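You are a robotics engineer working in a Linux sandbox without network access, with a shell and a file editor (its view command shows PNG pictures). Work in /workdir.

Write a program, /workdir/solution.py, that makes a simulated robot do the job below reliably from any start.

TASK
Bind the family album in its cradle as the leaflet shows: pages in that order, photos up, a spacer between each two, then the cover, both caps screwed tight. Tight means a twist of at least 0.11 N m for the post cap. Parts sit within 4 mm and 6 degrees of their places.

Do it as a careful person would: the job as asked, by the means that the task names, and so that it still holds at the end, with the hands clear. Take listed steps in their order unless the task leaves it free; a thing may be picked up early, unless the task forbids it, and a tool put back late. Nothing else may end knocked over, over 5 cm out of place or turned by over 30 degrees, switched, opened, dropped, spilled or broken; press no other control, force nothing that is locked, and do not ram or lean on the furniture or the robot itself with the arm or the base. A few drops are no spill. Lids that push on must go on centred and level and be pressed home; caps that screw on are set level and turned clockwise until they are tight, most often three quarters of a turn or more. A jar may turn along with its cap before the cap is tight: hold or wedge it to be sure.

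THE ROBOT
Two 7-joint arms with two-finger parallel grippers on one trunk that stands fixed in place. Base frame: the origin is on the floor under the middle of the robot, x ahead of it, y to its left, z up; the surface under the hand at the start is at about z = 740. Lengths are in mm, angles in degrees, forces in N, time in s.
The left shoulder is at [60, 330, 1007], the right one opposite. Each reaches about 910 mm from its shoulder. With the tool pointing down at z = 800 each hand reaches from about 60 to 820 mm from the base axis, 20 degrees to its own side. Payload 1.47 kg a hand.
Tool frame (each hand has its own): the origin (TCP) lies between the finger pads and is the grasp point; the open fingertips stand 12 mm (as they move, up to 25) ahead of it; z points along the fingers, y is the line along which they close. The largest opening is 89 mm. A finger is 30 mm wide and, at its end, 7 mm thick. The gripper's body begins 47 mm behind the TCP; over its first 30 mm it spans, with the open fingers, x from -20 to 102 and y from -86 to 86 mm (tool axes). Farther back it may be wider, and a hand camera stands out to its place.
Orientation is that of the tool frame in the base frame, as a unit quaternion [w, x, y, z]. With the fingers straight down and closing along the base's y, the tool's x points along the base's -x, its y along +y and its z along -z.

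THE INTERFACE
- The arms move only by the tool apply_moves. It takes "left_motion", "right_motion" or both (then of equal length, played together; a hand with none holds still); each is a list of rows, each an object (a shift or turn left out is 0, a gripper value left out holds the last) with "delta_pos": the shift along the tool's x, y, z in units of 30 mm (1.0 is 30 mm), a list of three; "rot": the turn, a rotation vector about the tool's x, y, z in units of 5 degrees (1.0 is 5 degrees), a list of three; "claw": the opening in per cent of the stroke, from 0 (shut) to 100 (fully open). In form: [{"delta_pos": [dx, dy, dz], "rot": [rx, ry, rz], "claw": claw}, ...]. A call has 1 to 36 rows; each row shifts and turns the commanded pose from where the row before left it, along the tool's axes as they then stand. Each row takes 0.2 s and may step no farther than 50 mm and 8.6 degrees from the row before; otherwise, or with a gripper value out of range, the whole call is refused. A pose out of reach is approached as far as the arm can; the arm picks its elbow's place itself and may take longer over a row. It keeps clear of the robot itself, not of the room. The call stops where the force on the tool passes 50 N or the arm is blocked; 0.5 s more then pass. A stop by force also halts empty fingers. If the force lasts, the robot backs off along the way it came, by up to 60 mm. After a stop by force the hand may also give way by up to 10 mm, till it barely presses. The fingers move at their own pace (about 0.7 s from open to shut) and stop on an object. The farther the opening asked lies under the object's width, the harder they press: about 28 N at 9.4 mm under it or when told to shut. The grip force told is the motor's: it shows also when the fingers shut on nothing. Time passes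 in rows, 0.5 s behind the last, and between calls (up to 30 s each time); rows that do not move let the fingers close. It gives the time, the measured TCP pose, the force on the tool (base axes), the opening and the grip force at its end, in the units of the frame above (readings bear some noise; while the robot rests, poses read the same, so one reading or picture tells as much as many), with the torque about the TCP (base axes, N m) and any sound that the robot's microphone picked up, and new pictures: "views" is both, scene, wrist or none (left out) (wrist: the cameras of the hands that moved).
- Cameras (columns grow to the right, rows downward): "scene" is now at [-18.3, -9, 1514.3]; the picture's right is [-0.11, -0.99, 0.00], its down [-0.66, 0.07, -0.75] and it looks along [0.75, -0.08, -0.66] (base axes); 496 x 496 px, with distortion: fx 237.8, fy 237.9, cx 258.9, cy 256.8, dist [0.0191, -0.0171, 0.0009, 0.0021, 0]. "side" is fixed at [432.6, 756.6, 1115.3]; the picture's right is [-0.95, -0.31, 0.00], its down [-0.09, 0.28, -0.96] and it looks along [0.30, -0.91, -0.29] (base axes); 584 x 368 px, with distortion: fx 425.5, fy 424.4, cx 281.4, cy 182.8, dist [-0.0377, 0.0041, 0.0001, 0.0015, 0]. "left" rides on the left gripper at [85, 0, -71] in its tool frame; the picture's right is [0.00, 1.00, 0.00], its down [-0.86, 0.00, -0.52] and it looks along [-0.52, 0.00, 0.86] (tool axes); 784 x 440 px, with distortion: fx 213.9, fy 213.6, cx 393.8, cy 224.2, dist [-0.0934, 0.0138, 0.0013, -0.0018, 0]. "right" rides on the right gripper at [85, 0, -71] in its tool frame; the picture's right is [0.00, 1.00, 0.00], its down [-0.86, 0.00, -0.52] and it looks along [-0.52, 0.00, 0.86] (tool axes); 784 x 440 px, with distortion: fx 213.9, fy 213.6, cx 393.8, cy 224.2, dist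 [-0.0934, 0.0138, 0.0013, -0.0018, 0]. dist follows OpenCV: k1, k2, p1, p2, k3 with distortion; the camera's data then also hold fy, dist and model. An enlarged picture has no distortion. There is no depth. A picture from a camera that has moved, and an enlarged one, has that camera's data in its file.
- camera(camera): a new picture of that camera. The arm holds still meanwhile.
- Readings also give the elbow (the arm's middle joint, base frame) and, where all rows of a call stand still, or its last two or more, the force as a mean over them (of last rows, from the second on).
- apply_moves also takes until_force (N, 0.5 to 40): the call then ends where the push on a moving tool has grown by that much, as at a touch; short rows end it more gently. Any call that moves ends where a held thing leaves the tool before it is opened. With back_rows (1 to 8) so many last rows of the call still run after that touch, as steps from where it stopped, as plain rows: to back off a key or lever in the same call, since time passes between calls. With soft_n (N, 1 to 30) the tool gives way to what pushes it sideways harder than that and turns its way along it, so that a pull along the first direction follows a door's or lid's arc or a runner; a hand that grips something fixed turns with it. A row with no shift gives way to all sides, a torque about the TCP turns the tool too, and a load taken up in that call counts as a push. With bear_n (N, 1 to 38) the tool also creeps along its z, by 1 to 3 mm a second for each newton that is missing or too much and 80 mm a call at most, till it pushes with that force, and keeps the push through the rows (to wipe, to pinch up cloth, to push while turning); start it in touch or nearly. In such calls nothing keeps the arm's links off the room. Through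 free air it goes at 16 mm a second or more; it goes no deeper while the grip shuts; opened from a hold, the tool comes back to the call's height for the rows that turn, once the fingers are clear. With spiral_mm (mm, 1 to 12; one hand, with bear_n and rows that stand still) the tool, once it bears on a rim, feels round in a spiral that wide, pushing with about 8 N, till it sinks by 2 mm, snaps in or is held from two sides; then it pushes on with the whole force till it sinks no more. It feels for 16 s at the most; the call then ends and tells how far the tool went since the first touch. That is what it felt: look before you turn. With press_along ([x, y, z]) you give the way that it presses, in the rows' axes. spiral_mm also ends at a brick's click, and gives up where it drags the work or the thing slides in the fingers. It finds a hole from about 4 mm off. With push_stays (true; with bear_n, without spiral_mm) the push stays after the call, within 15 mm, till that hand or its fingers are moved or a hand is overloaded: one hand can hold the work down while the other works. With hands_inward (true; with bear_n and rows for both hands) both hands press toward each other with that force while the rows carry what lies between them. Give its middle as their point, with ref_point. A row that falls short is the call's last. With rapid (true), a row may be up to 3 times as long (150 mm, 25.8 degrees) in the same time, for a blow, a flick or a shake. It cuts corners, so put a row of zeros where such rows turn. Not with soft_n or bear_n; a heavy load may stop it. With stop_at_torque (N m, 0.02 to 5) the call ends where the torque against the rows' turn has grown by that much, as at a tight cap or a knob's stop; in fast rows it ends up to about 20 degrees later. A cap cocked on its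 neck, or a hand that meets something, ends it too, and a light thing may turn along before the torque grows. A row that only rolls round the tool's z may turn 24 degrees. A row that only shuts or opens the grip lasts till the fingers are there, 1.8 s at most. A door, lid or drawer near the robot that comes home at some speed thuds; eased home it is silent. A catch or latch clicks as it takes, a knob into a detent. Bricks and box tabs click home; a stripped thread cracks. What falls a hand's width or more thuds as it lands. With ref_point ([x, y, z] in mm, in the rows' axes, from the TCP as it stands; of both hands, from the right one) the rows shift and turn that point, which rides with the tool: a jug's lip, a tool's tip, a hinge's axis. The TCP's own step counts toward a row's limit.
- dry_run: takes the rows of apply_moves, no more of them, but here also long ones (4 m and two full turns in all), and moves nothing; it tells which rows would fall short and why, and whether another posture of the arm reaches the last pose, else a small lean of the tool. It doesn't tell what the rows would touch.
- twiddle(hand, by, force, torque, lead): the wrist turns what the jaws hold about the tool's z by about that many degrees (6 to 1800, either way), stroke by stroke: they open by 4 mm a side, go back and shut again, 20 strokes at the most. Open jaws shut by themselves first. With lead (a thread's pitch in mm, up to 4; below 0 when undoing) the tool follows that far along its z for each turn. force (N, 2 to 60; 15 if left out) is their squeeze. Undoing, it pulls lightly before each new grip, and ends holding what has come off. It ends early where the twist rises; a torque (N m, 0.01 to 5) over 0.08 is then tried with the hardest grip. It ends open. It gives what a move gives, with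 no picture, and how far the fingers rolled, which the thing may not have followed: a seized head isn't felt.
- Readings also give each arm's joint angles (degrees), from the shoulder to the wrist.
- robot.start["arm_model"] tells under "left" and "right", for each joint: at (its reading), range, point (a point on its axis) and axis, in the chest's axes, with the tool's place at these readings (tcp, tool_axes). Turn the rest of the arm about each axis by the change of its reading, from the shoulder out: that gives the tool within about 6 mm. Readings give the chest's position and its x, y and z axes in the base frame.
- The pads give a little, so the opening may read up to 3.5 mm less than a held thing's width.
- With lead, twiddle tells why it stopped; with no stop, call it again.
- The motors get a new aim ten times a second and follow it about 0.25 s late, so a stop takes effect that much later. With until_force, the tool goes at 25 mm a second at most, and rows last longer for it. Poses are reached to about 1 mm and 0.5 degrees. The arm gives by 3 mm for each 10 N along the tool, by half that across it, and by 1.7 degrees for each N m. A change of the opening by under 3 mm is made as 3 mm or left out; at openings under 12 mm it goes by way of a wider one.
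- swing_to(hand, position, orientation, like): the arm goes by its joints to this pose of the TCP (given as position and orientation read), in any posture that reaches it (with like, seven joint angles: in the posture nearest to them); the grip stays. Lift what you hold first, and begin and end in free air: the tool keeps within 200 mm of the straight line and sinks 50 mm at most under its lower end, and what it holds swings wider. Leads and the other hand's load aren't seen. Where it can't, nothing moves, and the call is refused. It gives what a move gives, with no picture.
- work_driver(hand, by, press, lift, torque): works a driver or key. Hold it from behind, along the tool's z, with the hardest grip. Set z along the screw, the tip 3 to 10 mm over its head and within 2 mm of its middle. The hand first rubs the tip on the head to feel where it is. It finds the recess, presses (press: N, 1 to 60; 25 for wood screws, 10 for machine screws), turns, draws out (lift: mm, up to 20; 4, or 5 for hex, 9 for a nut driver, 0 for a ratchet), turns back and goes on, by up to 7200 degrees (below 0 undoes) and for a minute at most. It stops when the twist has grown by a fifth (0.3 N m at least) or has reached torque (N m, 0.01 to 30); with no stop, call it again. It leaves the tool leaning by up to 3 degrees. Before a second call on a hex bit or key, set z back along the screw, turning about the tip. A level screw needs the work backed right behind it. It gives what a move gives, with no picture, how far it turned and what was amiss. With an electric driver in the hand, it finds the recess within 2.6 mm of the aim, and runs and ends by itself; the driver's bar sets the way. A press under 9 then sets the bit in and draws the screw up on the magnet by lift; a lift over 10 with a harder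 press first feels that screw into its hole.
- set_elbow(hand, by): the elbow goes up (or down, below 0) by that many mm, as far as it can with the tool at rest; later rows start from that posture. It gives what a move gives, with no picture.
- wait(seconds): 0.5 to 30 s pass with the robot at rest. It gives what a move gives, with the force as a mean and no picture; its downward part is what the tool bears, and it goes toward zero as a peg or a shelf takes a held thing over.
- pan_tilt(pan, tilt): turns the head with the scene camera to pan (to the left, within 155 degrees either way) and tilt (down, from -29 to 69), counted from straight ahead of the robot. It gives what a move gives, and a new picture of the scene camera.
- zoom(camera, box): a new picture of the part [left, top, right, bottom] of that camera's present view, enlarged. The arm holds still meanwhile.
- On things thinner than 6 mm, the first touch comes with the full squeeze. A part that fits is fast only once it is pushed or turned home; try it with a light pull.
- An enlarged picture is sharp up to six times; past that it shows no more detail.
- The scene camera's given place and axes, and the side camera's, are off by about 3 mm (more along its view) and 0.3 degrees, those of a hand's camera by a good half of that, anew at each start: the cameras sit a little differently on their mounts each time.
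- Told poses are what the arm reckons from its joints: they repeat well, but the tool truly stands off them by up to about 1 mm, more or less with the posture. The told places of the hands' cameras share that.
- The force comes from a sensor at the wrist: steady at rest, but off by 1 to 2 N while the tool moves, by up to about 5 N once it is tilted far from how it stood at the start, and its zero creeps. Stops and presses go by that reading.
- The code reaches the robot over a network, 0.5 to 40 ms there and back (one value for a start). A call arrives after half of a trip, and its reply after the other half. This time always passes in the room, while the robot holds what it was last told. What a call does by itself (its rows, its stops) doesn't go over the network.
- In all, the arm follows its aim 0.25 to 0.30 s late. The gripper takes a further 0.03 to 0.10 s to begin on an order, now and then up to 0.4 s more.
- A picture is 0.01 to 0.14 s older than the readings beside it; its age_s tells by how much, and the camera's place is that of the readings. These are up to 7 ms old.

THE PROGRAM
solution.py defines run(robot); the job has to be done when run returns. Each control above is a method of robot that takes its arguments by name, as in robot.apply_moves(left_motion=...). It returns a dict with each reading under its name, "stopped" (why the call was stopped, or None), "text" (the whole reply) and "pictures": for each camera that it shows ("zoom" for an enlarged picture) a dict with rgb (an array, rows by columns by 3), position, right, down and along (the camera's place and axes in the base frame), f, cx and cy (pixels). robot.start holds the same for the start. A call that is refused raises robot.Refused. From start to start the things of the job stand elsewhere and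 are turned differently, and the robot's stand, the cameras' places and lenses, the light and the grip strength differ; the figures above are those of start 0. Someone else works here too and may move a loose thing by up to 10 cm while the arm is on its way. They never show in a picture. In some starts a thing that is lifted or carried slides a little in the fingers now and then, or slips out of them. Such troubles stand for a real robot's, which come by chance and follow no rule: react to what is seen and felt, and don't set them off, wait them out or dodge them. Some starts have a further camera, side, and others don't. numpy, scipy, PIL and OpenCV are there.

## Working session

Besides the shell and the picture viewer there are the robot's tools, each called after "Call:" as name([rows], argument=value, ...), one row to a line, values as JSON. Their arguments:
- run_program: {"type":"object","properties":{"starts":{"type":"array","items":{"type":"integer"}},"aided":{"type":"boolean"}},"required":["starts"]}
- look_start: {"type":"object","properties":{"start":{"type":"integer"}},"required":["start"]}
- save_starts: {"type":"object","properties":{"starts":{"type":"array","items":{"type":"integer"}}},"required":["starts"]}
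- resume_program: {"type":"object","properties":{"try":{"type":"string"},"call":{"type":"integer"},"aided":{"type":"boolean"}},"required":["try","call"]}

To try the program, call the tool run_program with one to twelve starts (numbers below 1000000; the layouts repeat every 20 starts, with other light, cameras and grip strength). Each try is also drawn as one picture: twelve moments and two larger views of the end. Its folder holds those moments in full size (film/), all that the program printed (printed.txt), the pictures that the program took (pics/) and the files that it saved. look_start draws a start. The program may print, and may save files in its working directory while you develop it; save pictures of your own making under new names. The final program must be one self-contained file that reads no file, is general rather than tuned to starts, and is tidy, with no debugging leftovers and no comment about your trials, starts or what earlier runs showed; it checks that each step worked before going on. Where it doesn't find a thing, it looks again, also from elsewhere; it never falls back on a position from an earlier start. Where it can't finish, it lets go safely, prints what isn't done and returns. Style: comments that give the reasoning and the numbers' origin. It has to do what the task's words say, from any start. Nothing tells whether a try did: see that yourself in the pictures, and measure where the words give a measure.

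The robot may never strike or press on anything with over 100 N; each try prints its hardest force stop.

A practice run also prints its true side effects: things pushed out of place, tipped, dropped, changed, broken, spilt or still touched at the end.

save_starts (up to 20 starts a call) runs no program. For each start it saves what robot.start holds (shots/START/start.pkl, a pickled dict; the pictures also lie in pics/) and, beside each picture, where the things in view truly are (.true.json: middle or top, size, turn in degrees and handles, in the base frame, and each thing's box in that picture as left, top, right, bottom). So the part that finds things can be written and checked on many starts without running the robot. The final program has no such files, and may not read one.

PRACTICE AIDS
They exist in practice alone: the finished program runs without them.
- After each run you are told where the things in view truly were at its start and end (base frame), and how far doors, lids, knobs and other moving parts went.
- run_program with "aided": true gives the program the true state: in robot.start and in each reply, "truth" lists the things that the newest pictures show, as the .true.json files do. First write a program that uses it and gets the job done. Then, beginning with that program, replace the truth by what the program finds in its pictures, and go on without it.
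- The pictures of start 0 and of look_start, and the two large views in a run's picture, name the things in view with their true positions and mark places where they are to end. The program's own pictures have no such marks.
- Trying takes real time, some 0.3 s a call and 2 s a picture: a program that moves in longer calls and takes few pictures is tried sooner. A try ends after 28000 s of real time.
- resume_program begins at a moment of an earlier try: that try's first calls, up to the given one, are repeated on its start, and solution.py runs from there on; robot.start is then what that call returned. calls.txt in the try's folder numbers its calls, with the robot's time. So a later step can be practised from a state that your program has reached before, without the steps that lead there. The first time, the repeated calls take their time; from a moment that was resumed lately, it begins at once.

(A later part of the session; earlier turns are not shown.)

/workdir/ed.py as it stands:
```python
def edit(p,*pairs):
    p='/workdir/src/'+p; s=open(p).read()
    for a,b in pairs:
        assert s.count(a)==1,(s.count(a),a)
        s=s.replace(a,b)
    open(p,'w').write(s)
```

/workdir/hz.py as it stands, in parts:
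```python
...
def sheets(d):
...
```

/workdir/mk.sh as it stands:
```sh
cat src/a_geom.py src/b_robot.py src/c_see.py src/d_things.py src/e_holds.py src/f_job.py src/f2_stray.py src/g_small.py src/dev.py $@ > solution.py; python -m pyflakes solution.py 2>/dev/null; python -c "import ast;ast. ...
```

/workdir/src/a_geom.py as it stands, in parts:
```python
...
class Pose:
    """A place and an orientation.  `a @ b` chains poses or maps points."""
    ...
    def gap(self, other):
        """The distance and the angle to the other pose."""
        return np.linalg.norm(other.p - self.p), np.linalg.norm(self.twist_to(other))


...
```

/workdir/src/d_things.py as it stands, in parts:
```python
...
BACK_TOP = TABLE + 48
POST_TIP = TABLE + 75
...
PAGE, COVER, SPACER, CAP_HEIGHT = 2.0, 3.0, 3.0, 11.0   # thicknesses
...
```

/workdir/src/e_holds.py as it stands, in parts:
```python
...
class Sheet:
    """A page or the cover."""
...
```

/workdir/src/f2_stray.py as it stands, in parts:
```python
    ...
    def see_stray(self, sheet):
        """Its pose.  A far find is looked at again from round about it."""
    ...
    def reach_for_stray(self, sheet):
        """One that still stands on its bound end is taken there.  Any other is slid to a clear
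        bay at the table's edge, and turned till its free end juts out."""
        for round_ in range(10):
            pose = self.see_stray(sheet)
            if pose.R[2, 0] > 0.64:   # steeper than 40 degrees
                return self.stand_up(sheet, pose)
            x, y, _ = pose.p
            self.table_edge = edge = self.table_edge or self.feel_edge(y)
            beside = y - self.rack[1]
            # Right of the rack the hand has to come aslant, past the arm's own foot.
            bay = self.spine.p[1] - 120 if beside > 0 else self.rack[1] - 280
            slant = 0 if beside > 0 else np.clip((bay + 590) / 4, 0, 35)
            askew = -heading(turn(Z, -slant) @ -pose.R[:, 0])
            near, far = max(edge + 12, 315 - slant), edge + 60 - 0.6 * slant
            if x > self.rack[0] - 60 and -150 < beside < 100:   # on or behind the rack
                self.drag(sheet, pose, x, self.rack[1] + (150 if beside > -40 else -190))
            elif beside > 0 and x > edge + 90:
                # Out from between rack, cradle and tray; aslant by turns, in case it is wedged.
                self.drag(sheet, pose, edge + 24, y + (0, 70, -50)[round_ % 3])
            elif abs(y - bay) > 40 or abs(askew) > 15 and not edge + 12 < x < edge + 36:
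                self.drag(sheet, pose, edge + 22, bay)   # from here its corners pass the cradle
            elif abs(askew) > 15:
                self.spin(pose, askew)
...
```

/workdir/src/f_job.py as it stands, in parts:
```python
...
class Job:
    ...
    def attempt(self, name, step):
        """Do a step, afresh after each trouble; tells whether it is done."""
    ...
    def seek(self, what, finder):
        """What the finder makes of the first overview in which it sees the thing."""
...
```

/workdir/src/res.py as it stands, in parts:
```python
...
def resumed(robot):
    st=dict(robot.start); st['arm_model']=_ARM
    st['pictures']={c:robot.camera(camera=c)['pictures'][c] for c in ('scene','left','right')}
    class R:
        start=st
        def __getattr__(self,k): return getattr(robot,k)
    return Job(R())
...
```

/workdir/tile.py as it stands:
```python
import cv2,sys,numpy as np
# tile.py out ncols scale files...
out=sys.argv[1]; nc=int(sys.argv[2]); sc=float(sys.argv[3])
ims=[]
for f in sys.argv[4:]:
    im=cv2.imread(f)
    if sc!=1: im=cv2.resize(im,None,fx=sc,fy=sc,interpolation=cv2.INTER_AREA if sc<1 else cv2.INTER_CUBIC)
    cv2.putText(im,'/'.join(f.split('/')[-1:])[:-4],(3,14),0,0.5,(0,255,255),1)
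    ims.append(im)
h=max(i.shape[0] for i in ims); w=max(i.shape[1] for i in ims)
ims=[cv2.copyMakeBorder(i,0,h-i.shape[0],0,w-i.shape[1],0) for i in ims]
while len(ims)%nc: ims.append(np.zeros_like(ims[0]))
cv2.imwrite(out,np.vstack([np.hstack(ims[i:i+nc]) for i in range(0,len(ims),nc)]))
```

Call:
run_program(starts=[2000,2001,2002,2003,2004,2005,2006,2007,2008,2009])

```text
start 2000: the program ran to its end; ended at 1009 s after 656 calls; force stops 0; side effects: none; picture: runs/098_start2000/film.png
truly, at the start (base frame, mm): album page middle [642.0, -302.0, 840.0], turned -7.0 degrees; spacer strip middle [722.0, 285.0, 756.0], turned -90.0 degrees; album page middle [725.0, -312.0, 840.0], turned -7.0 degrees; spacer strip middle [722.0, 230.0, 756.0], turned -90.0 degrees; album page middle [600.0, -298.0, 840.0], turned -7.0 degrees; spacer strip middle [722.0, 175.0, 756.0], turned -90.0 degrees; album page middle [685.0, -307.0, 840.0], turned -7.0 degrees; album cover middle [761.0, -316.0, 840.0], turned 173.0 degrees; post cap middle [621.0, 265.0, 750.0], turned 124.0 degrees; post cap middle [632.0, 195.0, 750.0], turned 90.0 degrees; album back middle [710.0, -30.0, 800.0], turned -90.0 degrees; binding cradle middle [710.0, -30.0, 765.0], turned -90.0 degrees
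truly, at the end (base frame, mm): album page middle [709.0, -29.0, 790.0], turned -90.0 degrees; spacer strip middle [710.0, 49.0, 796.0], turned -90.0 degrees; album page middle [709.0, -29.0, 795.0], turned -90.0 degrees; spacer strip middle [710.0, 49.0, 791.0], turned -90.0 degrees; album page middle [710.0, -29.0, 800.0], turned -90.0 degrees; spacer strip middle [710.0, 49.0, 801.0], turned -90.0 degrees; album page middle [710.0, -29.0, 804.0], turned -90.0 degrees; album cover middle [710.0, -29.0, 806.0], turned -90.0 degrees; post cap middle [669.0, 49.0, 813.0], turned 72.0 degrees; post cap middle [749.0, 49.0, 813.0], turned -10.0 degrees
reading the leaflet and finding the album: the album has moved
spacer 2: it does not go over the posts
the far cap: the left hand did not get to [706.  65. 870.]: stopped in row 4 (left hand): the held thing left the tool; the commanded pose is now the measured one
the far cap: the fingers met something beside it
The album is bound.

start 2001: the program ran to its end; ended at 760 s after 484 calls; force stops 0; side effects: none; picture: runs/098_start2001/film.png
truly, at the start (base frame, mm): album page middle [492.0, -317.0, 840.0], turned -5.0 degrees; spacer strip middle [559.0, 284.0, 756.0], turned -94.0 degrees; album page middle [576.0, -324.0, 840.0], turned -5.0 degrees; spacer strip middle [555.0, 229.0, 756.0], turned -94.0 degrees; album page middle [451.0, -313.0, 840.0], turned -5.0 degrees; spacer strip middle [551.0, 174.0, 756.0], turned -94.0 degrees; album page middle [536.0, -321.0, 840.0], turned -5.0 degrees; album cover middle [612.0, -327.0, 840.0], turned 174.0 degrees; post cap middle [468.0, 271.0, 750.0], turned 86.0 degrees; post cap middle [463.0, 201.0, 750.0], turned 86.0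 degrees; album back middle [560.0, -30.0, 800.0], turned -90.0 degrees; binding cradle middle [560.0, -30.0, 765.0], turned -90.0 degrees; binding tray middle [533.0, 231.0, 747.0], turned -94.0 degrees
truly, at the end (base frame, mm): album page middle [559.0, -29.0, 790.0], turned -91.0 degrees; spacer strip middle [561.0, 50.0, 801.0], turned -91.0 degrees; album page middle [559.0, -28.0, 795.0], turned -91.0 degrees; spacer strip middle [561.0, 50.0, 791.0], turned -91.0 degrees; album page middle [559.0, -28.0, 800.0], turned -91.0 degrees; spacer strip middle [561.0, 50.0, 796.0], turned -91.0 degrees; album page middle [558.0, -28.0, 804.0], turned -91.0 degrees; album cover middle [559.0, -28.0, 806.0], turned -91.0 degrees; post cap middle [520.0, 50.0, 813.0], turned 15.0 degrees; post cap middle [600.0, 49.0, 813.0], turned 25.0 degrees; page rack middle [529.0, -320.0, 758.0], turned -95.0 degrees
The album is bound.

start 2002: the program ran to its end; ended at 1110 s after 678 calls; force stops 0; side effects: none; picture: runs/098_start2002/film.png
truly, at the start (base frame, mm): album page middle [430.0, -271.0, 840.0], turned -9.0 degrees; spacer strip middle [522.0, 335.0, 756.0], turned -90.0 degrees; album page middle [513.0, -285.0, 840.0], turned -9.0 degrees; spacer strip middle [522.0, 280.0, 756.0], turned -90.0 degrees; album page middle [389.0, -264.0, 840.0], turned -9.0 degrees; spacer strip middle [522.0, 225.0, 756.0], turned -90.0 degrees; album page middle [473.0, -278.0, 840.0], turned -9.0 degrees; album cover middle [548.0, -291.0, 840.0], turned 170.0 degrees; post cap middle [432.0, 315.0, 750.0], turned 90.0 degrees; post cap middle [432.0, 245.0, 750.0], turned 90.0 degrees; album back middle [510.0, 20.0, 800.0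], turned -90.0 degrees; binding cradle middle [510.0, 20.0, 765.0], turned -90.0 degrees; page rack middle [466.0, -277.0, 758.0], turned -99.0 degrees; binding tray middle [500.0, 280.0, 747.0], turned -90.0 degrees
truly, at the end (base frame, mm): album page middle [509.0, 21.0, 790.0], turned -91.0 degrees; spacer strip middle [511.0, 100.0, 801.0], turned -91.0 degrees; album page middle [509.0, 20.0, 795.0], turned -90.0 degrees; spacer strip middle [511.0, 100.0, 791.0], turned -90.0 degrees; album page middle [509.0, 22.0, 800.0], turned -90.0 degrees; spacer strip middle [511.0, 100.0, 796.0], turned -90.0 degrees; album page middle [509.0, 22.0, 804.0], turned -91.0 degrees; album cover middle [510.0, 22.0, 806.0], turned -91.0 degrees; post cap middle [550.0, 99.0, 813.0], turned 24.0 degrees; post cap middle [470.0, 100.0, 813.0], turned 2.0 degrees; page rack middle [466.0, -278.0, 758.0], turned -99.0 degrees; binding tray middle [500.0, 280.0, 747.0], turned -90.0 degrees
the cover: the right hand did not get to [ 545. -316. 1147.]: stopped in row 8 (right hand): the held thing left the tool; the commanded pose is now the measured one
the near cap: it is not in the left hand
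The album is bound.

start 2003: the program ran to its end; ended at 3400 s after 1979 calls; force stops 0; side effects: none; picture: runs/098_start2003/film.png
truly, at the start (base frame, mm): album page middle [493.0, -163.0, 840.0], turned -10.0 degrees; spacer strip middle [572.0, 435.0, 756.0], turned -90.0 degrees; album page middle [576.0, -178.0, 840.0], turned -10.0 degrees; spacer strip middle [572.0, 380.0, 756.0], turned -90.0 degrees; album page middle [452.0, -156.0, 840.0], turned -10.0 degrees; spacer strip middle [572.0, 325.0, 756.0], turned -90.0 degrees; album page middle [536.0, -171.0, 840.0], turned -10.0 degrees; album cover middle [611.0, -184.0, 840.0], turned 169.0 degrees; post cap middle [482.0, 415.0, 750.0], turned 90.0 degrees; post cap middle [482.0, 345.0, 750.0], turned 90.0 degrees; album back middle [560.0, 120.0, 800.0], turned -90.0 degrees; binding cradle middle [560.0, 120.0, 765.0], turned -90.0 degrees; page rack middle [529.0, -170.0, 758.0], turned -100.0 degrees; checked napkin middle [709.0, -483.0, 760.0], its own corners [[637.0, -434.0, 741.0], [678.0, -543.0, 741.0], [677.0, -519.0, 778.0], [765.0, -362.0, 743.0]], 22% lying open; binding tray middle [550.0, 380.0, 747.0], turned -90.0 degrees
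truly, at the end (base frame, mm): album page middle [560.0, 109.0, 790.0], turned -90.0 degrees; spacer strip middle [560.0, 188.0, 791.0], turned -90.0 degrees; album page middle [560.0, 109.0, 795.0], turned -89.0 degrees; spacer strip middle [560.0, 188.0, 801.0], turned -90.0 degrees; album page middle [560.0, 109.0, 800.0], turned -89.0 degrees; spacer strip middle [559.0, 187.0, 796.0], turned -90.0 degrees; album page middle [560.0, 109.0, 803.0], turned -89.0 degrees; album cover middle [352.0, 50.0, 741.0], turned -101.0 degrees; post cap middle [482.0, 415.0, 750.0], turned 90.0 degrees; post cap middle [482.0, 345.0, 750.0], turned 90.0 degrees; binding tray middle [550.0, 380.0, 747.0], turned -90.0 degrees
the cover: the right hand did not get to [ 495.  -40. 1127.]: stopped in row 1 (right hand): the held thing left the tool; the commanded pose is now the measured one
the cover: it cannot be brought to the table's edge
the cover: it cannot be brought to the table's edge
the cover: it cannot be brought to the table's edge
the cover: it cannot be brought to the table's edge
the cover: it cannot be brought to the table's edge
the cover: it cannot be brought to the table's edge
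the cover: it cannot be brought to the table's edge
Not done: the cover; squaring the album in its cradle; the far cap; the near cap; the last check of the album's place

start 2004: the program ran to its end; ended at 802 s after 497 calls; force stops 0; side effects: none; picture: runs/098_start2004/film.png
truly, at the start (base frame, mm): album page middle [603.0, -221.0, 840.0], turned 8.0 degrees; spacer strip middle [699.0, 377.0, 756.0], turned -99.0 degrees; album page middle [686.0, -210.0, 840.0], turned 8.0 degrees; spacer strip middle [691.0, 323.0, 756.0], turned -99.0 degrees; album page middle [562.0, -227.0, 840.0], turned 8.0 degrees; spacer strip middle [682.0, 269.0, 756.0], turned -99.0 degrees; album page middle [646.0, -216.0, 840.0], turned 8.0 degrees; album cover middle [722.0, -205.0, 840.0], turned -173.0 degrees; post cap middle [607.0, 372.0, 750.0], turned 81.0 degrees; post cap middle [581.0, 314.0, 750.0], turned 28.0 degrees; album back middle [660.0, 70.0, 800.0], turned -90.0 degrees
truly, at the end (base frame, mm): album page middle [659.0, 71.0, 790.0], turned -90.0 degrees; spacer strip middle [659.0, 150.0, 801.0], turned -90.0 degrees; album page middle [659.0, 70.0, 795.0], turned -90.0 degrees; spacer strip middle [660.0, 150.0, 796.0], turned -90.0 degrees; album page middle [659.0, 72.0, 800.0], turned -90.0 degrees; spacer strip middle [660.0, 150.0, 791.0], turned -90.0 degrees; album page middle [660.0, 72.0, 804.0], turned -90.0 degrees; album cover middle [660.0, 72.0, 806.0], turned -90.0 degrees; post cap middle [699.0, 149.0, 813.0], turned 35.0 degrees; post cap middle [619.0, 149.0, 813.0], turned -3.0 degrees
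the near cap: it is not in the left hand
The album is bound.

start 2005: the program ran to its end; ended at 820 s after 521 calls; force stops 0; side effects: none; picture: runs/098_start2005/film.png
truly, at the start (base frame, mm): album page middle [546.0, -373.0, 840.0], turned 1.0 degrees; spacer strip middle [602.0, 233.0, 756.0], turned -93.0 degrees; album page middle [630.0, -371.0, 840.0], turned 1.0 degrees; spacer strip middle [599.0, 178.0, 756.0], turned -93.0 degrees; album page middle [504.0, -374.0, 840.0], turned 1.0 degrees; spacer strip middle [597.0, 123.0, 756.0], turned -93.0 degrees; album page middle [589.0, -372.0, 840.0], turned 1.0 degrees; album cover middle [665.0, -370.0, 840.0], turned -179.0 degrees; post cap middle [498.0, 205.0, 750.0], turned 91.0 degrees; post cap middle [505.0, 135.0, 750.0], turned -169.0 degrees; album back middle [610.0, -80.0, 800.0], turned -90.0 degrees; binding cradle middle [610.0, -80.0, 765.0], turned -90.0 degrees; binding tray middle [577.0, 179.0, 747.0], turned -93.0 degrees; page rack middle [582.0, -372.0, 758.0], turned -89.0 degrees
truly, at the end (base frame, mm): album page middle [609.0, -78.0, 790.0], turned -90.0 degrees; spacer strip middle [610.0, 1.0, 801.0], turned -90.0 degrees; album page middle [609.0, -78.0, 795.0], turned -90.0 degrees; spacer strip middle [610.0, 0.0, 791.0], turned -90.0 degrees; album page middle [609.0, -78.0, 800.0], turned -90.0 degrees; spacer strip middle [609.0, 0.0, 796.0], turned -91.0 degrees; album page middle [609.0, -78.0, 804.0], turned -90.0 degrees; album cover middle [608.0, -78.0, 806.0], turned -90.0 degrees; post cap middle [569.0, 0.0, 813.0], turned 23.0 degrees; post cap middle [649.0, 0.0, 813.0], turned 136.0 degrees; page rack middle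 [582.0, -372.0, 758.0], turned -89.0 degrees
spacer 2: it does not go over the posts
The album is bound.

start 2006: the program ran to its end; ended at 798 s after 503 calls; force stops 0; side effects: none; picture: runs/098_start2006/film.png
truly, at the start (base frame, mm): album page middle [635.0, -300.0, 840.0], turned -5.0 degrees; spacer strip middle [724.0, 283.0, 756.0], turned -91.0 degrees; album page middle [718.0, -308.0, 840.0], turned -5.0 degrees; spacer strip middle [724.0, 228.0, 756.0], turned -91.0 degrees; album page middle [593.0, -297.0, 840.0], turned -5.0 degrees; spacer strip middle [723.0, 173.0, 756.0], turned -91.0 degrees; album page middle [678.0, -304.0, 840.0], turned -5.0 degrees; album cover middle [754.0, -311.0, 840.0], turned 174.0 degrees; post cap middle [634.0, 264.0, 750.0], turned 89.0 degrees; post cap middle [633.0, 194.0, 750.0], turned 89.0 degrees; album back middle [710.0, -30.0, 800.0], turned -90.0 degrees; binding cradle middle [710.0, -30.0, 765.0], turned -90.0 degrees; page rack middle [671.0, -303.0, 758.0], turned -95.0 degrees; binding tray middle [702.0, 228.0, 747.0], turned -91.0 degrees
truly, at the end (base frame, mm): album page middle [709.0, -28.0, 790.0], turned -91.0 degrees; spacer strip middle [710.0, 51.0, 801.0], turned -90.0 degrees; album page middle [708.0, -28.0, 795.0], turned -91.0 degrees; spacer strip middle [710.0, 50.0, 791.0], turned -91.0 degrees; album page middle [709.0, -27.0, 800.0], turned -90.0 degrees; spacer strip middle [710.0, 51.0, 796.0], turned -90.0 degrees; album page middle [709.0, -27.0, 804.0], turned -90.0 degrees; album cover middle [709.0, -27.0, 806.0], turned -90.0 degrees; post cap middle [749.0, 50.0, 813.0], turned 17.0 degrees; post cap middle [669.0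, 51.0, 813.0], turned -9.0 degrees
page 1: the right hand did not get to [ 636. -324.  977.]: stopped in row 5 (right hand): the held thing left the tool; the commanded pose is now the measured one
The album is bound.

start 2007: the program ran to its end; ended at 787 s after 489 calls; force stops 0; side effects: none; picture: runs/098_start2007/film.png
truly, at the start (base frame, mm): album page middle [605.0, -192.0, 840.0], turned 7.0 degrees; spacer strip middle [678.0, 436.0, 756.0], turned -101.0 degrees; album page middle [689.0, -183.0, 840.0], turned 7.0 degrees; spacer strip middle [668.0, 382.0, 756.0], turned -101.0 degrees; album page middle [563.0, -197.0, 840.0], turned 7.0 degrees; spacer strip middle [658.0, 328.0, 756.0], turned -101.0 degrees; album page middle [648.0, -187.0, 840.0], turned 7.0 degrees; album cover middle [724.0, -178.0, 840.0], turned -174.0 degrees; post cap middle [587.0, 441.0, 750.0], turned 64.0 degrees; post cap middle [564.0, 379.0, 750.0], turned -120.0 degrees; album back middle [660.0, 120.0, 800.0], turned -90.0 degrees; binding cradle middle [660.0, 120.0, 765.0], turned -90.0 degrees; page rack middle [641.0, -188.0, 758.0], turned -83.0 degrees; binding tray middle [646.0, 386.0, 747.0], turned -101.0 degrees
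truly, at the end (base frame, mm): album page middle [658.0, 121.0, 790.0], turned -90.0 degrees; spacer strip middle [659.0, 200.0, 801.0], turned -90.0 degrees; album page middle [658.0, 121.0, 795.0], turned -90.0 degrees; spacer strip middle [660.0, 200.0, 796.0], turned -90.0 degrees; album page middle [659.0, 122.0, 800.0], turned -90.0 degrees; spacer strip middle [659.0, 199.0, 791.0], turned -90.0 degrees; album page middle [659.0, 122.0, 804.0], turned -90.0 degrees; album cover middle [659.0, 122.0, 806.0], turned -90.0 degrees; post cap middle [699.0, 199.0, 813.0], turned 12.0 degrees; post cap middle [619.0, 199.0, 813.0], turned -179.0 degrees
The album is bound.

start 2008: the program ran to its end; ended at 782 s after 480 calls; force stops 0; side effects: none; picture: runs/098_start2008/film.png
truly, at the start (base frame, mm): album page middle [579.0, -292.0, 840.0], turned 25.0 degrees; spacer strip middle [710.0, 329.0, 756.0], turned -99.0 degrees; album page middle [656.0, -257.0, 840.0], turned 25.0 degrees; spacer strip middle [701.0, 275.0, 756.0], turned -99.0 degrees; album page middle [541.0, -310.0, 840.0], turned 25.0 degrees; spacer strip middle [692.0, 220.0, 756.0], turned -99.0 degrees; album page middle [619.0, -274.0, 840.0], turned 25.0 degrees; album cover middle [688.0, -242.0, 840.0], turned -156.0 degrees; post cap middle [618.0, 323.0, 750.0], turned 81.0 degrees; post cap middle [607.0, 254.0, 750.0], turned 81.0 degrees; album back middle [660.0, 20.0, 800.0], turned -90.0 degrees; binding cradle middle [660.0, 20.0, 765.0], turned -90.0 degrees
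truly, at the end (base frame, mm): album page middle [659.0, 21.0, 790.0], turned -91.0 degrees; spacer strip middle [661.0, 100.0, 796.0], turned -91.0 degrees; album page middle [659.0, 21.0, 795.0], turned -91.0 degrees; spacer strip middle [661.0, 100.0, 801.0], turned -91.0 degrees; album page middle [659.0, 22.0, 800.0], turned -91.0 degrees; spacer strip middle [661.0, 99.0, 791.0], turned -91.0 degrees; album page middle [659.0, 22.0, 804.0], turned -91.0 degrees; album cover middle [661.0, 22.0, 806.0], turned -91.0 degrees; post cap middle [620.0, 100.0, 813.0], turned 22.0 degrees; post cap middle [700.0, 99.0, 813.0], turned 40.0 degrees
The album is bound.

start 2009: the program ran to its end; ended at 850 s after 543 calls; force stops 0; side effects: none; picture: runs/098_start2009/film.png
truly, at the start (base frame, mm): album page middle [445.0, -256.0, 840.0], turned -4.0 degrees; spacer strip middle [560.0, 331.0, 756.0], turned -101.0 degrees; album page middle [529.0, -263.0, 840.0], turned -4.0 degrees; spacer strip middle [549.0, 277.0, 756.0], turned -101.0 degrees; album page middle [403.0, -253.0, 840.0], turned -4.0 degrees; spacer strip middle [539.0, 223.0, 756.0], turned -101.0 degrees; album page middle [489.0, -260.0, 840.0], turned -4.0 degrees; album cover middle [565.0, -266.0, 840.0], turned 175.0 degrees; post cap middle [467.0, 328.0, 750.0], turned 79.0 degrees; post cap middle [455.0, 259.0, 750.0], turned 79.0 degrees; album back middle [510.0, 20.0, 800.0], turned -90.0 degrees; binding cradle middle [510.0, 20.0, 765.0], turned -90.0 degrees; binding tray middle [528.0, 281.0, 747.0], turned -101.0 degrees; page rack middle [481.0, -259.0, 758.0], turned -94.0 degrees; album leaflet middle [789.0, 90.0, 873.0], turned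 -97.0 degrees
truly, at the end (base frame, mm): album page middle [509.0, 21.0, 790.0], turned -90.0 degrees; spacer strip middle [510.0, 100.0, 801.0], turned -90.0 degrees; album page middle [509.0, 21.0, 795.0], turned -90.0 degrees; spacer strip middle [510.0, 99.0, 791.0], turned -90.0 degrees; album page middle [509.0, 21.0, 800.0], turned -90.0 degrees; spacer strip middle [510.0, 99.0, 796.0], turned -91.0 degrees; album page middle [509.0, 21.0, 804.0], turned -90.0 degrees; album cover middle [509.0, 21.0, 806.0], turned -90.0 degrees; post cap middle [549.0, 99.0, 813.0], turned 47.0 degrees; post cap middle [469.0, 99.0, 813.0], turned -139.0 degrees; page rack middle [482.0, -259.0, 758.0], turned -94.0 degrees
the far cap: the left hand did not get to [513. 118. 867.]: stopped in row 1 (left hand): the held thing left the tool; the commanded pose is now the measured one
The album is bound.
```

```bash
cd /workdir && cp solution.py bak/solution_098_clean.py; cp -r src bak/src_098; ls runs/098_start2003 runs/098_start2003/pics | head -20; grep -n 'left the tool' runs/098_start2003/calls.txt | head; sed -n '335,420p' runs/098_start2003/calls.txt | cut -c1-200; cat src/res.py src/case.py src/x12.py
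```

```text
runs/098_start2003:
calls.txt
film
film.png
pics
printed.txt
solution.py

runs/098_start2003/pics:
000_left.json
000_left.png
000_right.json
000_right.png
000_scene.json
000_scene.png
000_side.json
000_side.png
006_scene.json
006_scene.png
007_zoom.json
335 500.6 s swing_to
336 501.4 s apply_moves
337 501.4 s zoom
338 502.2 s apply_moves
339 504.6 s swing_to
340 513.2 s swing_to
341 515.8 s apply_moves
342 517.7 s apply_moves
343 521.3 s apply_moves
344 523.0 s apply_moves
345 524.8 s apply_moves
346 526.6 s swing_to
347 527.7 s pan_tilt
348 527.7 s zoom
349 531.4 s swing_to
350 532.7 s apply_moves
351 532.8 s zoom
352 534.6 s swing_to
353 535.4 s apply_moves
354 535.4 s zoom
355 539.0 s swing_to
356 539.8 s apply_moves
357 539.8 s zoom
358 541.7 s swing_to
359 542.4 s apply_moves
360 542.5 s zoom
361 543.2 s apply_moves
362 545.8 s swing_to
363 553.1 s swing_to
364 554.9 s apply_moves
365 556.8 s apply_moves
366 560.4 s apply_moves
367 561.3 s apply_moves
368 563.3 s apply_moves
369 566.0 s swing_to
370 567.0 s pan_tilt
371 567.0 s zoom
372 571.5 s swing_to
373 573.1 s apply_moves
374 573.1 s zoom
375 575.1 s swing_to
376 575.8 s apply_moves
377 575.9 s zoom
378 579.5 s swing_to
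379 580.3 s apply_moves
380 580.3 s zoom
381 582.2 s swing_to
382 582.9 s apply_moves
383 583.0 s zoom
384 583.7 s apply_moves
385 586.3 s swing_to
386 594.3 s swing_to
387 596.9 s apply_moves
388 598.8 s apply_moves
389 602.4 s apply_moves
390 603.3 s apply_moves
391 605.1 s apply_moves
392 607.2 s swing_to
393 608.2 s pan_tilt
394 608.2 s zoom
395 611.9 s swing_to
396 613.3 s apply_moves
397 613.3 s zoom
398 615.1 s swing_to
399 615.9 s apply_moves
400 615.9 s zoom
401 619.6 s swing_to
402 620.4 s apply_moves
403 620.4 s zoom
404 622.4 s swing_to
405 623.1 s apply_moves
406 623.2 s zoom
407 624.0 s apply_moves
408 626.4 s swing_to
409 634.2 s swing_to
410 636.0 s apply_moves
411 638.0 s apply_moves
412 641.5 s apply_moves
413 643.3 s apply_moves
414 645.2 s apply_moves
415 647.9 s swing_to
416 648.9 s pan_tilt
417 648.9 s zoom
418 652.6 s swing_to
419 654.7 s apply_moves
420 654.8 s zoom

_ARM={'left': {'at': [35.34, -10.09, 4.09, 109.71, 0.73, 80.35, -140.74], 'range': [[-175.0, 175.0], [-116.0, 118.0], [-175.0, 175.0], [-3.0, 181.0], [-175.0, 175.0], [-95.0, 178.0], [-175.0, 175.0]], 'point': [[60.0, 330.0, 0.0], [60.0, 330.0, 0.0], [18.1, 359.7, 288.5], [58.0, 326.8, 297.6], [328.9, 104.2, 316.7], [328.9, 104.2, 316.7], [387.8, 56.1, 219.7]], 'axis': [[0.0, 0.0, -1.0], [0.5784, 0.8157, 0.0], [0.1429, -0.1013, -0.9845], [0.6343, 0.773, 0.0125], [-0.7635, 0.6237, 0.1675], [0.6327, 0.7744, -0.0001], [0.0, 0.0002, 1.0]], 'slides': [False, False, False, False, False, False, False], 'tcp': [387.8, 56.1, 69.9], 'tool_axes': [[-1.0, -0.0003, 0.0], [-0.0003, 1.0, -0.0002], [0.0, -0.0002, -1.0]]}, 'right': {'at': [-68.7, -30.0, 44.82, 126.85, 21.3, 76.41, 146.72], 'range': [[-175.0, 175.0], [-116.0, 118.0], [-175.0, 175.0], [-3.0, 181.0], [-175.0, 175.0], [-95.0, 178.0], [-175.0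, 175.0]], 'point': [[60.0, -330.0, 0.0], [60.0, -330.0, 0.0], [6.8, -193.5, 253.7], [53.0, -210.1, 272.4], [361.1, -378.3, 261.9], [361.1, -378.3, 261.9], [424.6, -419.8, 164.8]], 'axis': [[0.0, 0.0, 1.0], [0.9317, 0.3633, 0.0], [-0.1817, 0.4659, 0.866], [0.4391, 0.8264, -0.3525], [0.813, -0.5325, -0.2355], [0.548, 0.8365, 0.0007], [-0.0001, 0.0009, -1.0]], 'slides': [False, False, False, False, False, False, False], 'tcp': [424.6, -419.7, 15.0], 'tool_axes': [[-1.0, -0.001, 0.0001], [-0.001, 1.0, 0.0009], [-0.0001, 0.0009, -1.0]]}}
def resumed(robot):
    st=dict(robot.start); st['arm_model']=_ARM
    st['pictures']={c:robot.camera(camera=c)['pictures'][c] for c in ('scene','left','right')}
    class R:
        start=st
        def __getattr__(self,k): return getattr(robot,k)
    return Job(R())
def tr(job,*names):
    return [(t['name'],t.get('centre'),t.get('yaw'),t.get('size')) for t in job.cell.state.get('truth',[]) if any(n in t['name'] for n in names)]
CASES={(320, 0): [739.8, -435.3, 1021.5, 84.8], (320, 1): [740.8, -435.8, 1021.4, 124.5], (320, 2): [740.3, -435.8, 1021.3, 158.4], (320, 3): [740.2, -436.5, 1021.3, 191.5], (320, 4): [740.4, -436.1, 1021.7, 230.8], (321, 0): [590.8, -445.6, 1020.4, 80.4], (321, 1): [590.4, -445.8, 1020.7, 112.2], (321, 2): [590.3, -445.8, 1020.6, 146.2], (321, 3): [589.9, -445.7, 1021.2, 180.7], (322, 0): [517.3, -407.8, 1021.1, 87.2], (322, 1): [516.6, -407.9, 1020.5, 117.0], (322, 2): [517.5, -408.0, 1019.7, 151.1], (322, 3): [516.8, -408.4, 1020.6, 184.0], (323, 0): [598.8, -303.2, 1020.4, 80.4], (323, 1): [598.5, -302.6, 1020.1, 117.7], (323, 2): [598.1, -303.2, 1020.5, 153.0], (323, 4): [598.3, -303.1, 1020.1, 217.3], (324, 0): [736.5, -322.2, 1020.5, 85.3], (324, 1): [736.3, -322.9, 1021.4, 122.9], (324, 3): [736.6, -322.5,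 1021.1, 181.6], (324, 4): [736.6, -322.6, 1020.7, 220.2], (325, 0): [659.1, -478.3, 1020.3, 79.4], (325, 1): [658.5, -478.0, 1020.4, 109.9], (325, 4): [657.3, -478.5, 1020.3, 201.4], (328, 0): [727.6, -335.8, 1020.8, 91.4], (328, 1): [728.2, -336.6, 1021.2, 130.7], (328, 2): [727.9, -335.9, 1021.3, 164.4], (330, 0): [633.9, -314.4, 1020.3, 83.8], (330, 1): [633.2, -314.9, 1020.6, 119.5], (330, 3): [633.8, -314.6, 1020.3, 176.8], (332, 0): [575.5, -375.5, 1021.2, 85.2], (332, 1): [576.4, -375.8, 1020.7, 122.5], (332, 3): [575.6, -376.3, 1020.7, 198.0], (332, 4): [575.7, -376.5, 1020.5, 229.0], (339, 0): [689.4, -415.0, 1020.2, 87.3], (339, 1): [689.1, -415.2, 1020.4, 123.3], (339, 2): [689.0, -416.1, 1019.9, 160.0], (339, 4): [688.4, -416.9, 1021.4, 219.7]}
import glob as _g, re as _re
def restore(robot,f):
    job=resumed(robot); s=_pk.load(open(f,'rb'))
    job.sheets=[Sheet(n,c,COVER if 'cover' in n else PAGE) for n,c,p in s['known']]
    for sh,(n,c,p) in zip(job.sheets,s['known']): sh.pose=p and Pose(*p)
    job.spine=Pose(*s['spine']); job.rack=s['rack'][0]; job.sheets[0].lost_at=s['last']; job.sheets[0].pose=None
    cal=[[float(x) for x in _re.search(r'\[([^\]]*)\]',l).group(1).split()] for l in open(f.rsplit('/',1)[0]+'/log.txt') if 'calibrate: [' in l]
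    job.left.mount_error=np.array(cal[0][3:]); job.right.mount_error=np.array(cal[-1][3:])
    return job
def fetch(job):
    sheet=job.sheets[0]
    if not job.sheet_offered: job.draw_sheet(sheet)
    job.pass_sheet(sheet)
def run(robot):
    CASE=min(CASES,key=lambda c: np.abs(np.array(CASES[c])-[*robot.start['right_position'],robot.start['time']]).sum()); print(CASE)
    job=restore(robot,'/workdir/runs/056_start%d/stray%d.pk'%CASE); job.again=1
    job.attempt=lambda n,s,f=job.attempt: few(job,n,s); print("done",job.attempt("sheet",lambda: fetch(job)))
def few(job,name,step):
    for job.again in range(1,3):
        try: step(); return True
        except Trouble as w: print(w); DBG('TROUBLE',w)
        job.clear(keep_sheet=True)
    return False
```

View /workdir/runs/098_start2003/film.png

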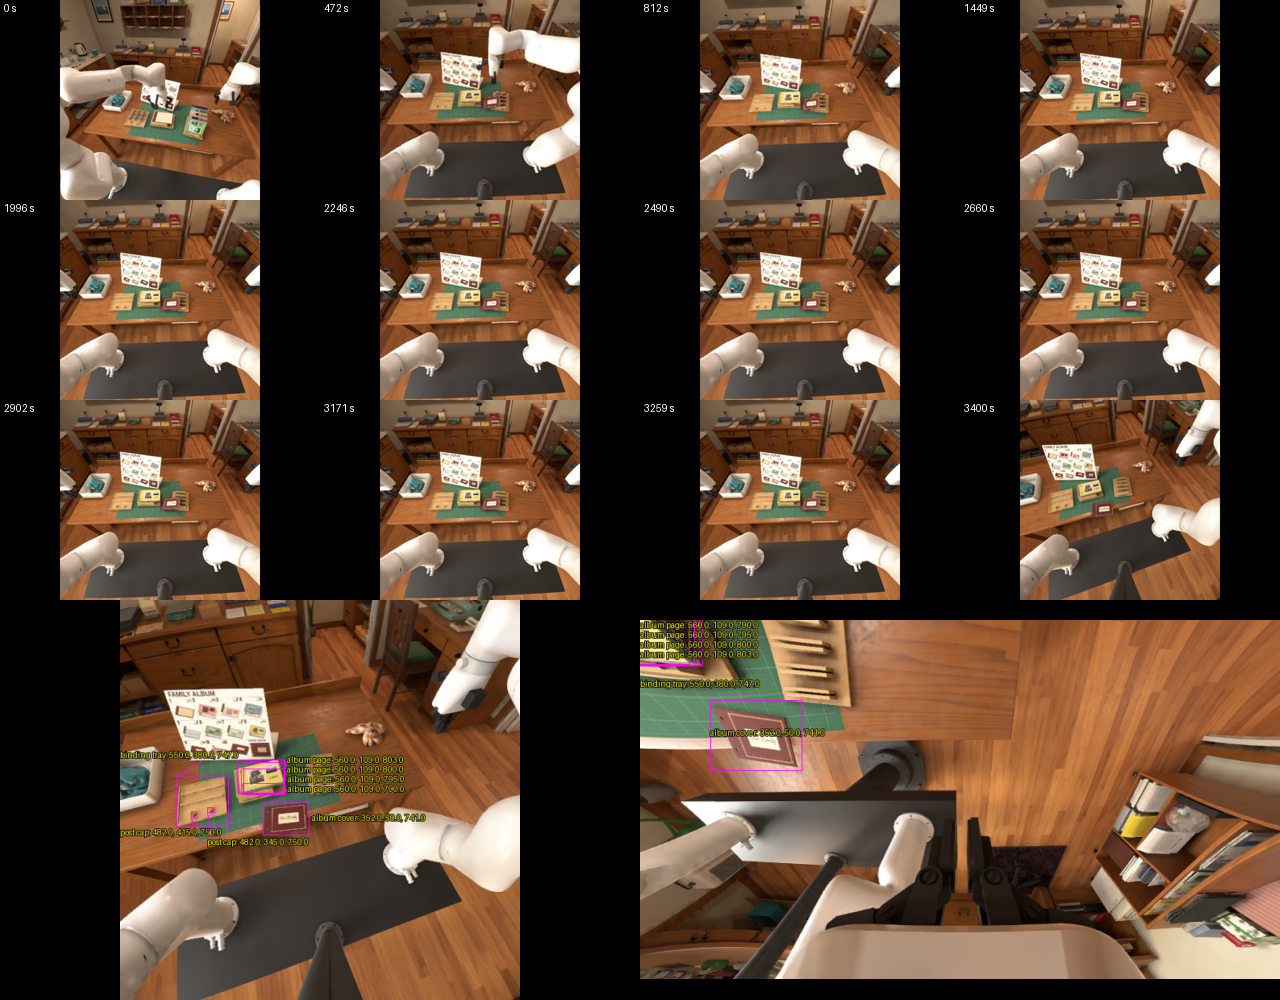

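```bash
cd /workdir && ls runs/098_start2003/pics/*.png | awk -F/ '{print $NF}' | awk -F_ '$1>=300 && $1<=470' | tr '\n' ' '; grep -n '' runs/098_start2003/calls.txt | sed -n '296,336p' | cut -d: -f2 | tr '\n' ';'
```

```text
312_scene.png 313_zoom.png 316_zoom.png 319_zoom.png 322_zoom.png 325_zoom.png 342_scene.png 343_zoom.png 346_zoom.png 349_zoom.png 352_zoom.png 355_zoom.png 366_scene.png 367_zoom.png 370_zoom.png 373_zoom.png 376_zoom.png 379_zoom.png 390_scene.png 391_zoom.png 394_zoom.png 397_zoom.png 400_zoom.png 403_zoom.png 414_scene.png 415_zoom.png 418_zoom.png 421_zoom.png 424_zoom.png 427_zoom.png 438_scene.png 439_zoom.png 442_zoom.png 445_zoom.png 448_zoom.png 451_zoom.png 462_scene.png 463_zoom.png 466_zoom.png 469_zoom.png 296 433.9 s apply_moves;297 438.7 s apply_moves;298 439.8 s apply_moves;299 441.6 s apply_moves;300 444.1 s swing_to;301 445.2 s pan_tilt;302 445.3 s zoom;303 449.7 s swing_to;304 451.1 s apply_moves;305 451.1 s zoom;306 452.9 s swing_to;307 453.7 s apply_moves;308 453.7 s zoom;309 457.4 s swing_to;310 458.2 s apply_moves;311 458.2 s zoom;312 460.1 s swing_to;313 460.8 s apply_moves;314 460.8 s zoom;315 461.6 s apply_moves;316 464.2 s swing_to;317 472.0 s swing_to;318 473.8 s apply_moves;319 475.7 s apply_moves;320 479.3 s apply_moves;321 480.3 s apply_moves;322 482.1 s apply_moves;323 484.6 s swing_to;324 485.7 s pan_tilt;325 485.7 s zoom;326 490.2 s swing_to;327 491.5 s apply_moves;328 491.6 s zoom;329 493.4 s swing_to;330 494.2 s apply_moves;331 494.2 s zoom;332 497.9 s swing_to;333 498.6 s apply_moves;334 498.6 s zoom;335 500.6 s swing_to;336 501.4 s apply_moves;
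```

```bash
cd /workdir && P=runs/098_start2003/pics; python tile.py v/a.jpg 4 0.5 $P/316_zoom.png $P/319_zoom.png $P/322_zoom.png $P/325_zoom.png $P/346_zoom.png $P/349_zoom.png $P/352_zoom.png $P/355_zoom.png $P/442_zoom.png $P/445_zoom.png $P/448_zoom.png $P/451_zoom.png; sed -n '270,302p' runs/098_start2003/calls.txt | tr '\n' ';'
```

```text
270 383.8 s apply_moves;271 384.6 s apply_moves;272 387.5 s swing_to;273 388.6 s pan_tilt;274 388.6 s zoom;275 393.1 s swing_to;276 394.4 s apply_moves;277 394.5 s zoom;278 396.5 s swing_to;279 397.2 s apply_moves;280 397.2 s zoom;281 400.9 s swing_to;282 401.7 s apply_moves;283 401.7 s zoom;284 404.4 s swing_to;285 405.2 s apply_moves;286 405.2 s zoom;287 406.0 s apply_moves;288 408.6 s swing_to;289 417.3 s swing_to;290 419.2 s apply_moves;291 422.5 s apply_moves;292 425.1 s apply_moves;293 426.3 s apply_moves;294 429.1 s swing_to;295 431.7 s apply_moves;296 433.9 s apply_moves;297 438.7 s apply_moves;298 439.8 s apply_moves;299 441.6 s apply_moves;300 444.1 s swing_to;301 445.2 s pan_tilt;302 445.3 s zoom;
```

View /workdir/v/a.jpg

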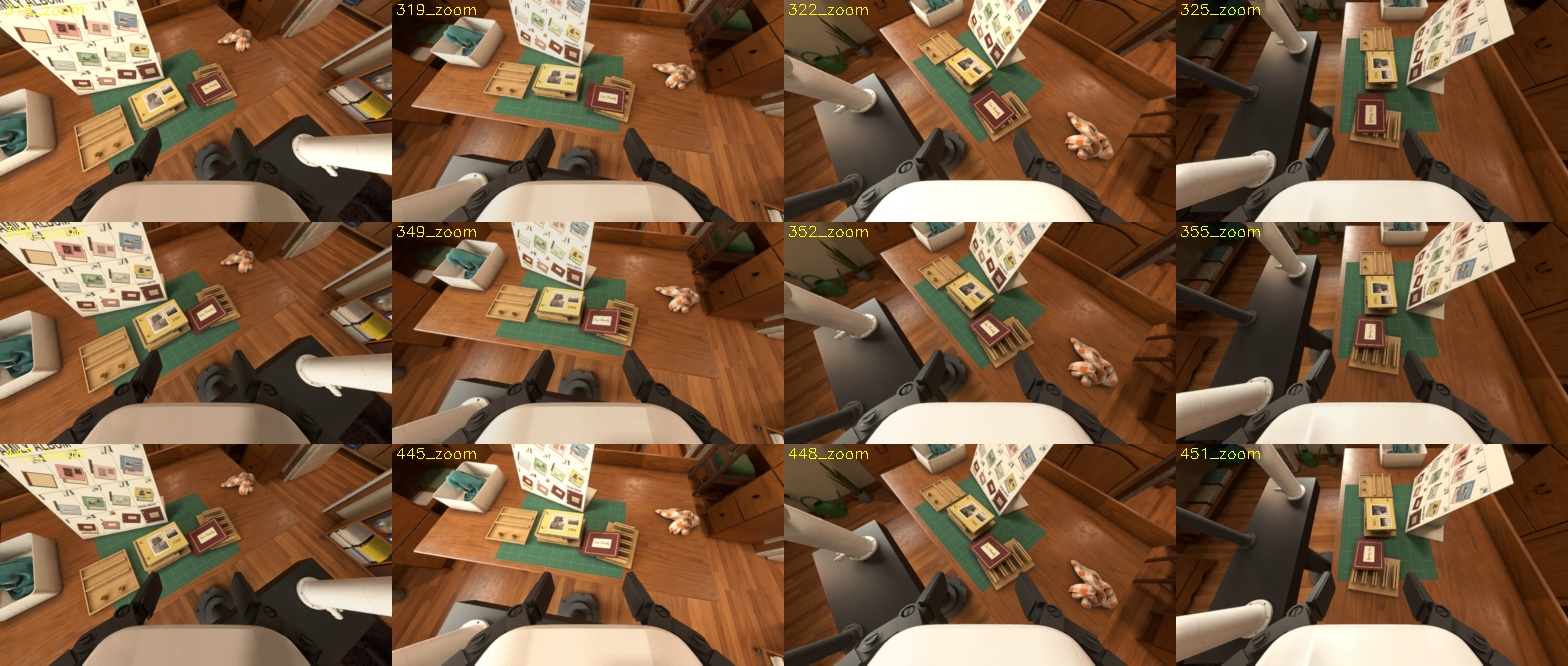

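```bash
cd /workdir && python - <<'EOF'
from ed import edit
edit('f2_stray.py',
('''        for round_ in range(10):
            pose = self.see_stray(sheet)
''','''        pose = Pose(np.zeros(3))
        for round_ in range(10):
            before, pose = pose, self.see_stray(sheet)
            stuck = pose.gap(before)[0] < 15
'''),
('''-150 < beside < 100:   # on or behind the rack''','''-150 < beside < 100 and not stuck:   # on or behind the rack'''))
EOF
cat > src/x17.py <<'EOF'
def run(robot):
    job=resumed(robot)
    colours = job.seek("the leaflet", job.see_leaflet)
    S=[Sheet(f"page {i + 1}", colour, PAGE) for i, colour in enumerate(colours[:4])]+[Sheet("the cover", colours[4], COVER)]
    job.sheets=S[4:]; job.top=S[3]; job.stack_top=BACK_TOP+17
    job.spine=Pose([560,188,POST_TIP]); job.rack=np.array([529.,-170,840]); job.sheets[0].lost_at=np.array([560.,-200,1000])
    print(job.attempt('cover',job.add_sheet))
EOF
sh mk.sh src/res.py src/x17.py; awk 'length>100' src/f2_stray.py
```

```text
            if x > self.rack[0] - 60 and -150 < beside < 100 and not stuck:   # on or behind the rack
```

Call:
resume_program(try="098_start2003", call=272)

```text
start 2003: the program ran to its end; ended at 615 s after 152 calls; force stops 0; side effects: album cover on the floor; picture: runs/099_start2003/film.png
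truly, at the start (base frame, mm): album page middle [493.0, -163.0, 840.0], turned -10.0 degrees; spacer strip middle [572.0, 435.0, 756.0], turned -90.0 degrees; album page middle [576.0, -178.0, 840.0], turned -10.0 degrees; spacer strip middle [572.0, 380.0, 756.0], turned -90.0 degrees; album page middle [452.0, -156.0, 840.0], turned -10.0 degrees; spacer strip middle [572.0, 325.0, 756.0], turned -90.0 degrees; album page middle [536.0, -171.0, 840.0], turned -10.0 degrees; album cover middle [611.0, -184.0, 840.0], turned 169.0 degrees; post cap middle [482.0, 415.0, 750.0], turned 90.0 degrees; post cap middle [482.0, 345.0, 750.0], turned 90.0 degrees; album back middle [560.0, 120.0, 800.0], turned -90.0 degrees; binding cradle middle [560.0, 120.0, 765.0], turned -90.0 degrees; page rack middle [529.0, -170.0, 758.0], turned -100.0 degrees; checked napkin middle [709.0, -483.0, 760.0], its own corners [[637.0, -434.0, 741.0], [678.0, -543.0, 741.0], [677.0, -519.0, 778.0], [765.0, -362.0, 743.0]], 22% lying open; binding tray middle [550.0, 380.0, 747.0], turned -90.0 degrees
truly, at the end (base frame, mm): album page middle [560.0, 109.0, 791.0], turned -89.0 degrees; spacer strip middle [559.0, 188.0, 792.0], turned -89.0 degrees; album page middle [560.0, 109.0, 796.0], turned -89.0 degrees; spacer strip middle [560.0, 187.0, 802.0], turned -89.0 degrees; album page middle [560.0, 109.0, 801.0], turned -89.0 degrees; spacer strip middle [559.0, 188.0, 797.0], turned -89.0 degrees; album page middle [560.0, 109.0, 804.0], turned -89.0 degrees; album cover middle [224.0, 119.0, 42.0], turned -38.0 degrees; post cap middle [482.0, 415.0, 750.0], turned 90.0 degrees; post cap middle [482.0, 345.0, 750.0], turned 90.0 degrees; binding tray middle [550.0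, 380.0, 747.0], turned -90.0 degrees
cover: it has fallen and cannot be seen
cover: it has fallen and cannot be seen
cover: it has fallen and cannot be seen
cover: it has fallen and cannot be seen
cover: it has fallen and cannot be seen
cover: it has fallen and cannot be seen
cover: it has fallen and cannot be seen
cover: it has fallen and cannot be seen
False
```

```bash
cd /workdir && grep -v 'views_round\|swing_once\|rise' runs/099_start2003/log.txt | cut -c1-230 | head -50
```

```text
   #2 see_leaflet: 0.83 1.00 [ 5.33  0.31  0.08  5.19 -0.12 -0.08  5.11 -0.13  0.4   5.26  0.13  0.6   4.49  0.47  0.07]
   #7 see_stray: 5 0.11 p[753.57 117.29 831.58] r[101.8  65.8  49. ] tilt 65.13
   #7 attempt: TROUBLE cover it has fallen and cannot be seen
   #13 see_stray: 6 0.10 p[752.02 130.79 786.08] r[ -6.8  27.4 -89.8] tilt 25.39
   #13 attempt: TROUBLE cover it has fallen and cannot be seen
   #19 see_stray: 6 0.10 p[753.9  117.51 831.9 ] r[101.5  66.1  48.3] tilt 65.03
   #19 attempt: TROUBLE cover it has fallen and cannot be seen
   #25 see_stray: 6 0.10 p[725.75 129.38 800.31] r[ -5.2  21.8 -91. ] tilt 20.07
   #25 attempt: TROUBLE cover it has fallen and cannot be seen
   #30 see_stray: 5 0.12 p[751.57 129.74 786.39] r[-110.9 -107.2    9.1] tilt 26.36
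   #30 attempt: TROUBLE cover it has fallen and cannot be seen
   #36 see_stray: 6 0.11 p[746.26 119.88 826.46] r[94.  56.6 55. ] tilt 76.59
   #36 attempt: TROUBLE cover it has fallen and cannot be seen
   #42 see_stray: 6 0.10 p[746.16 119.61 827.28] r[94.  57.4 54.5] tilt 76.14
   #42 attempt: TROUBLE cover it has fallen and cannot be seen
   #48 see_stray: 6 0.10 p[726.07 129.61 799.99] r[-115.3 -111.4    6.8] tilt 20.15
   #48 attempt: TROUBLE cover it has fallen and cannot be seen
```

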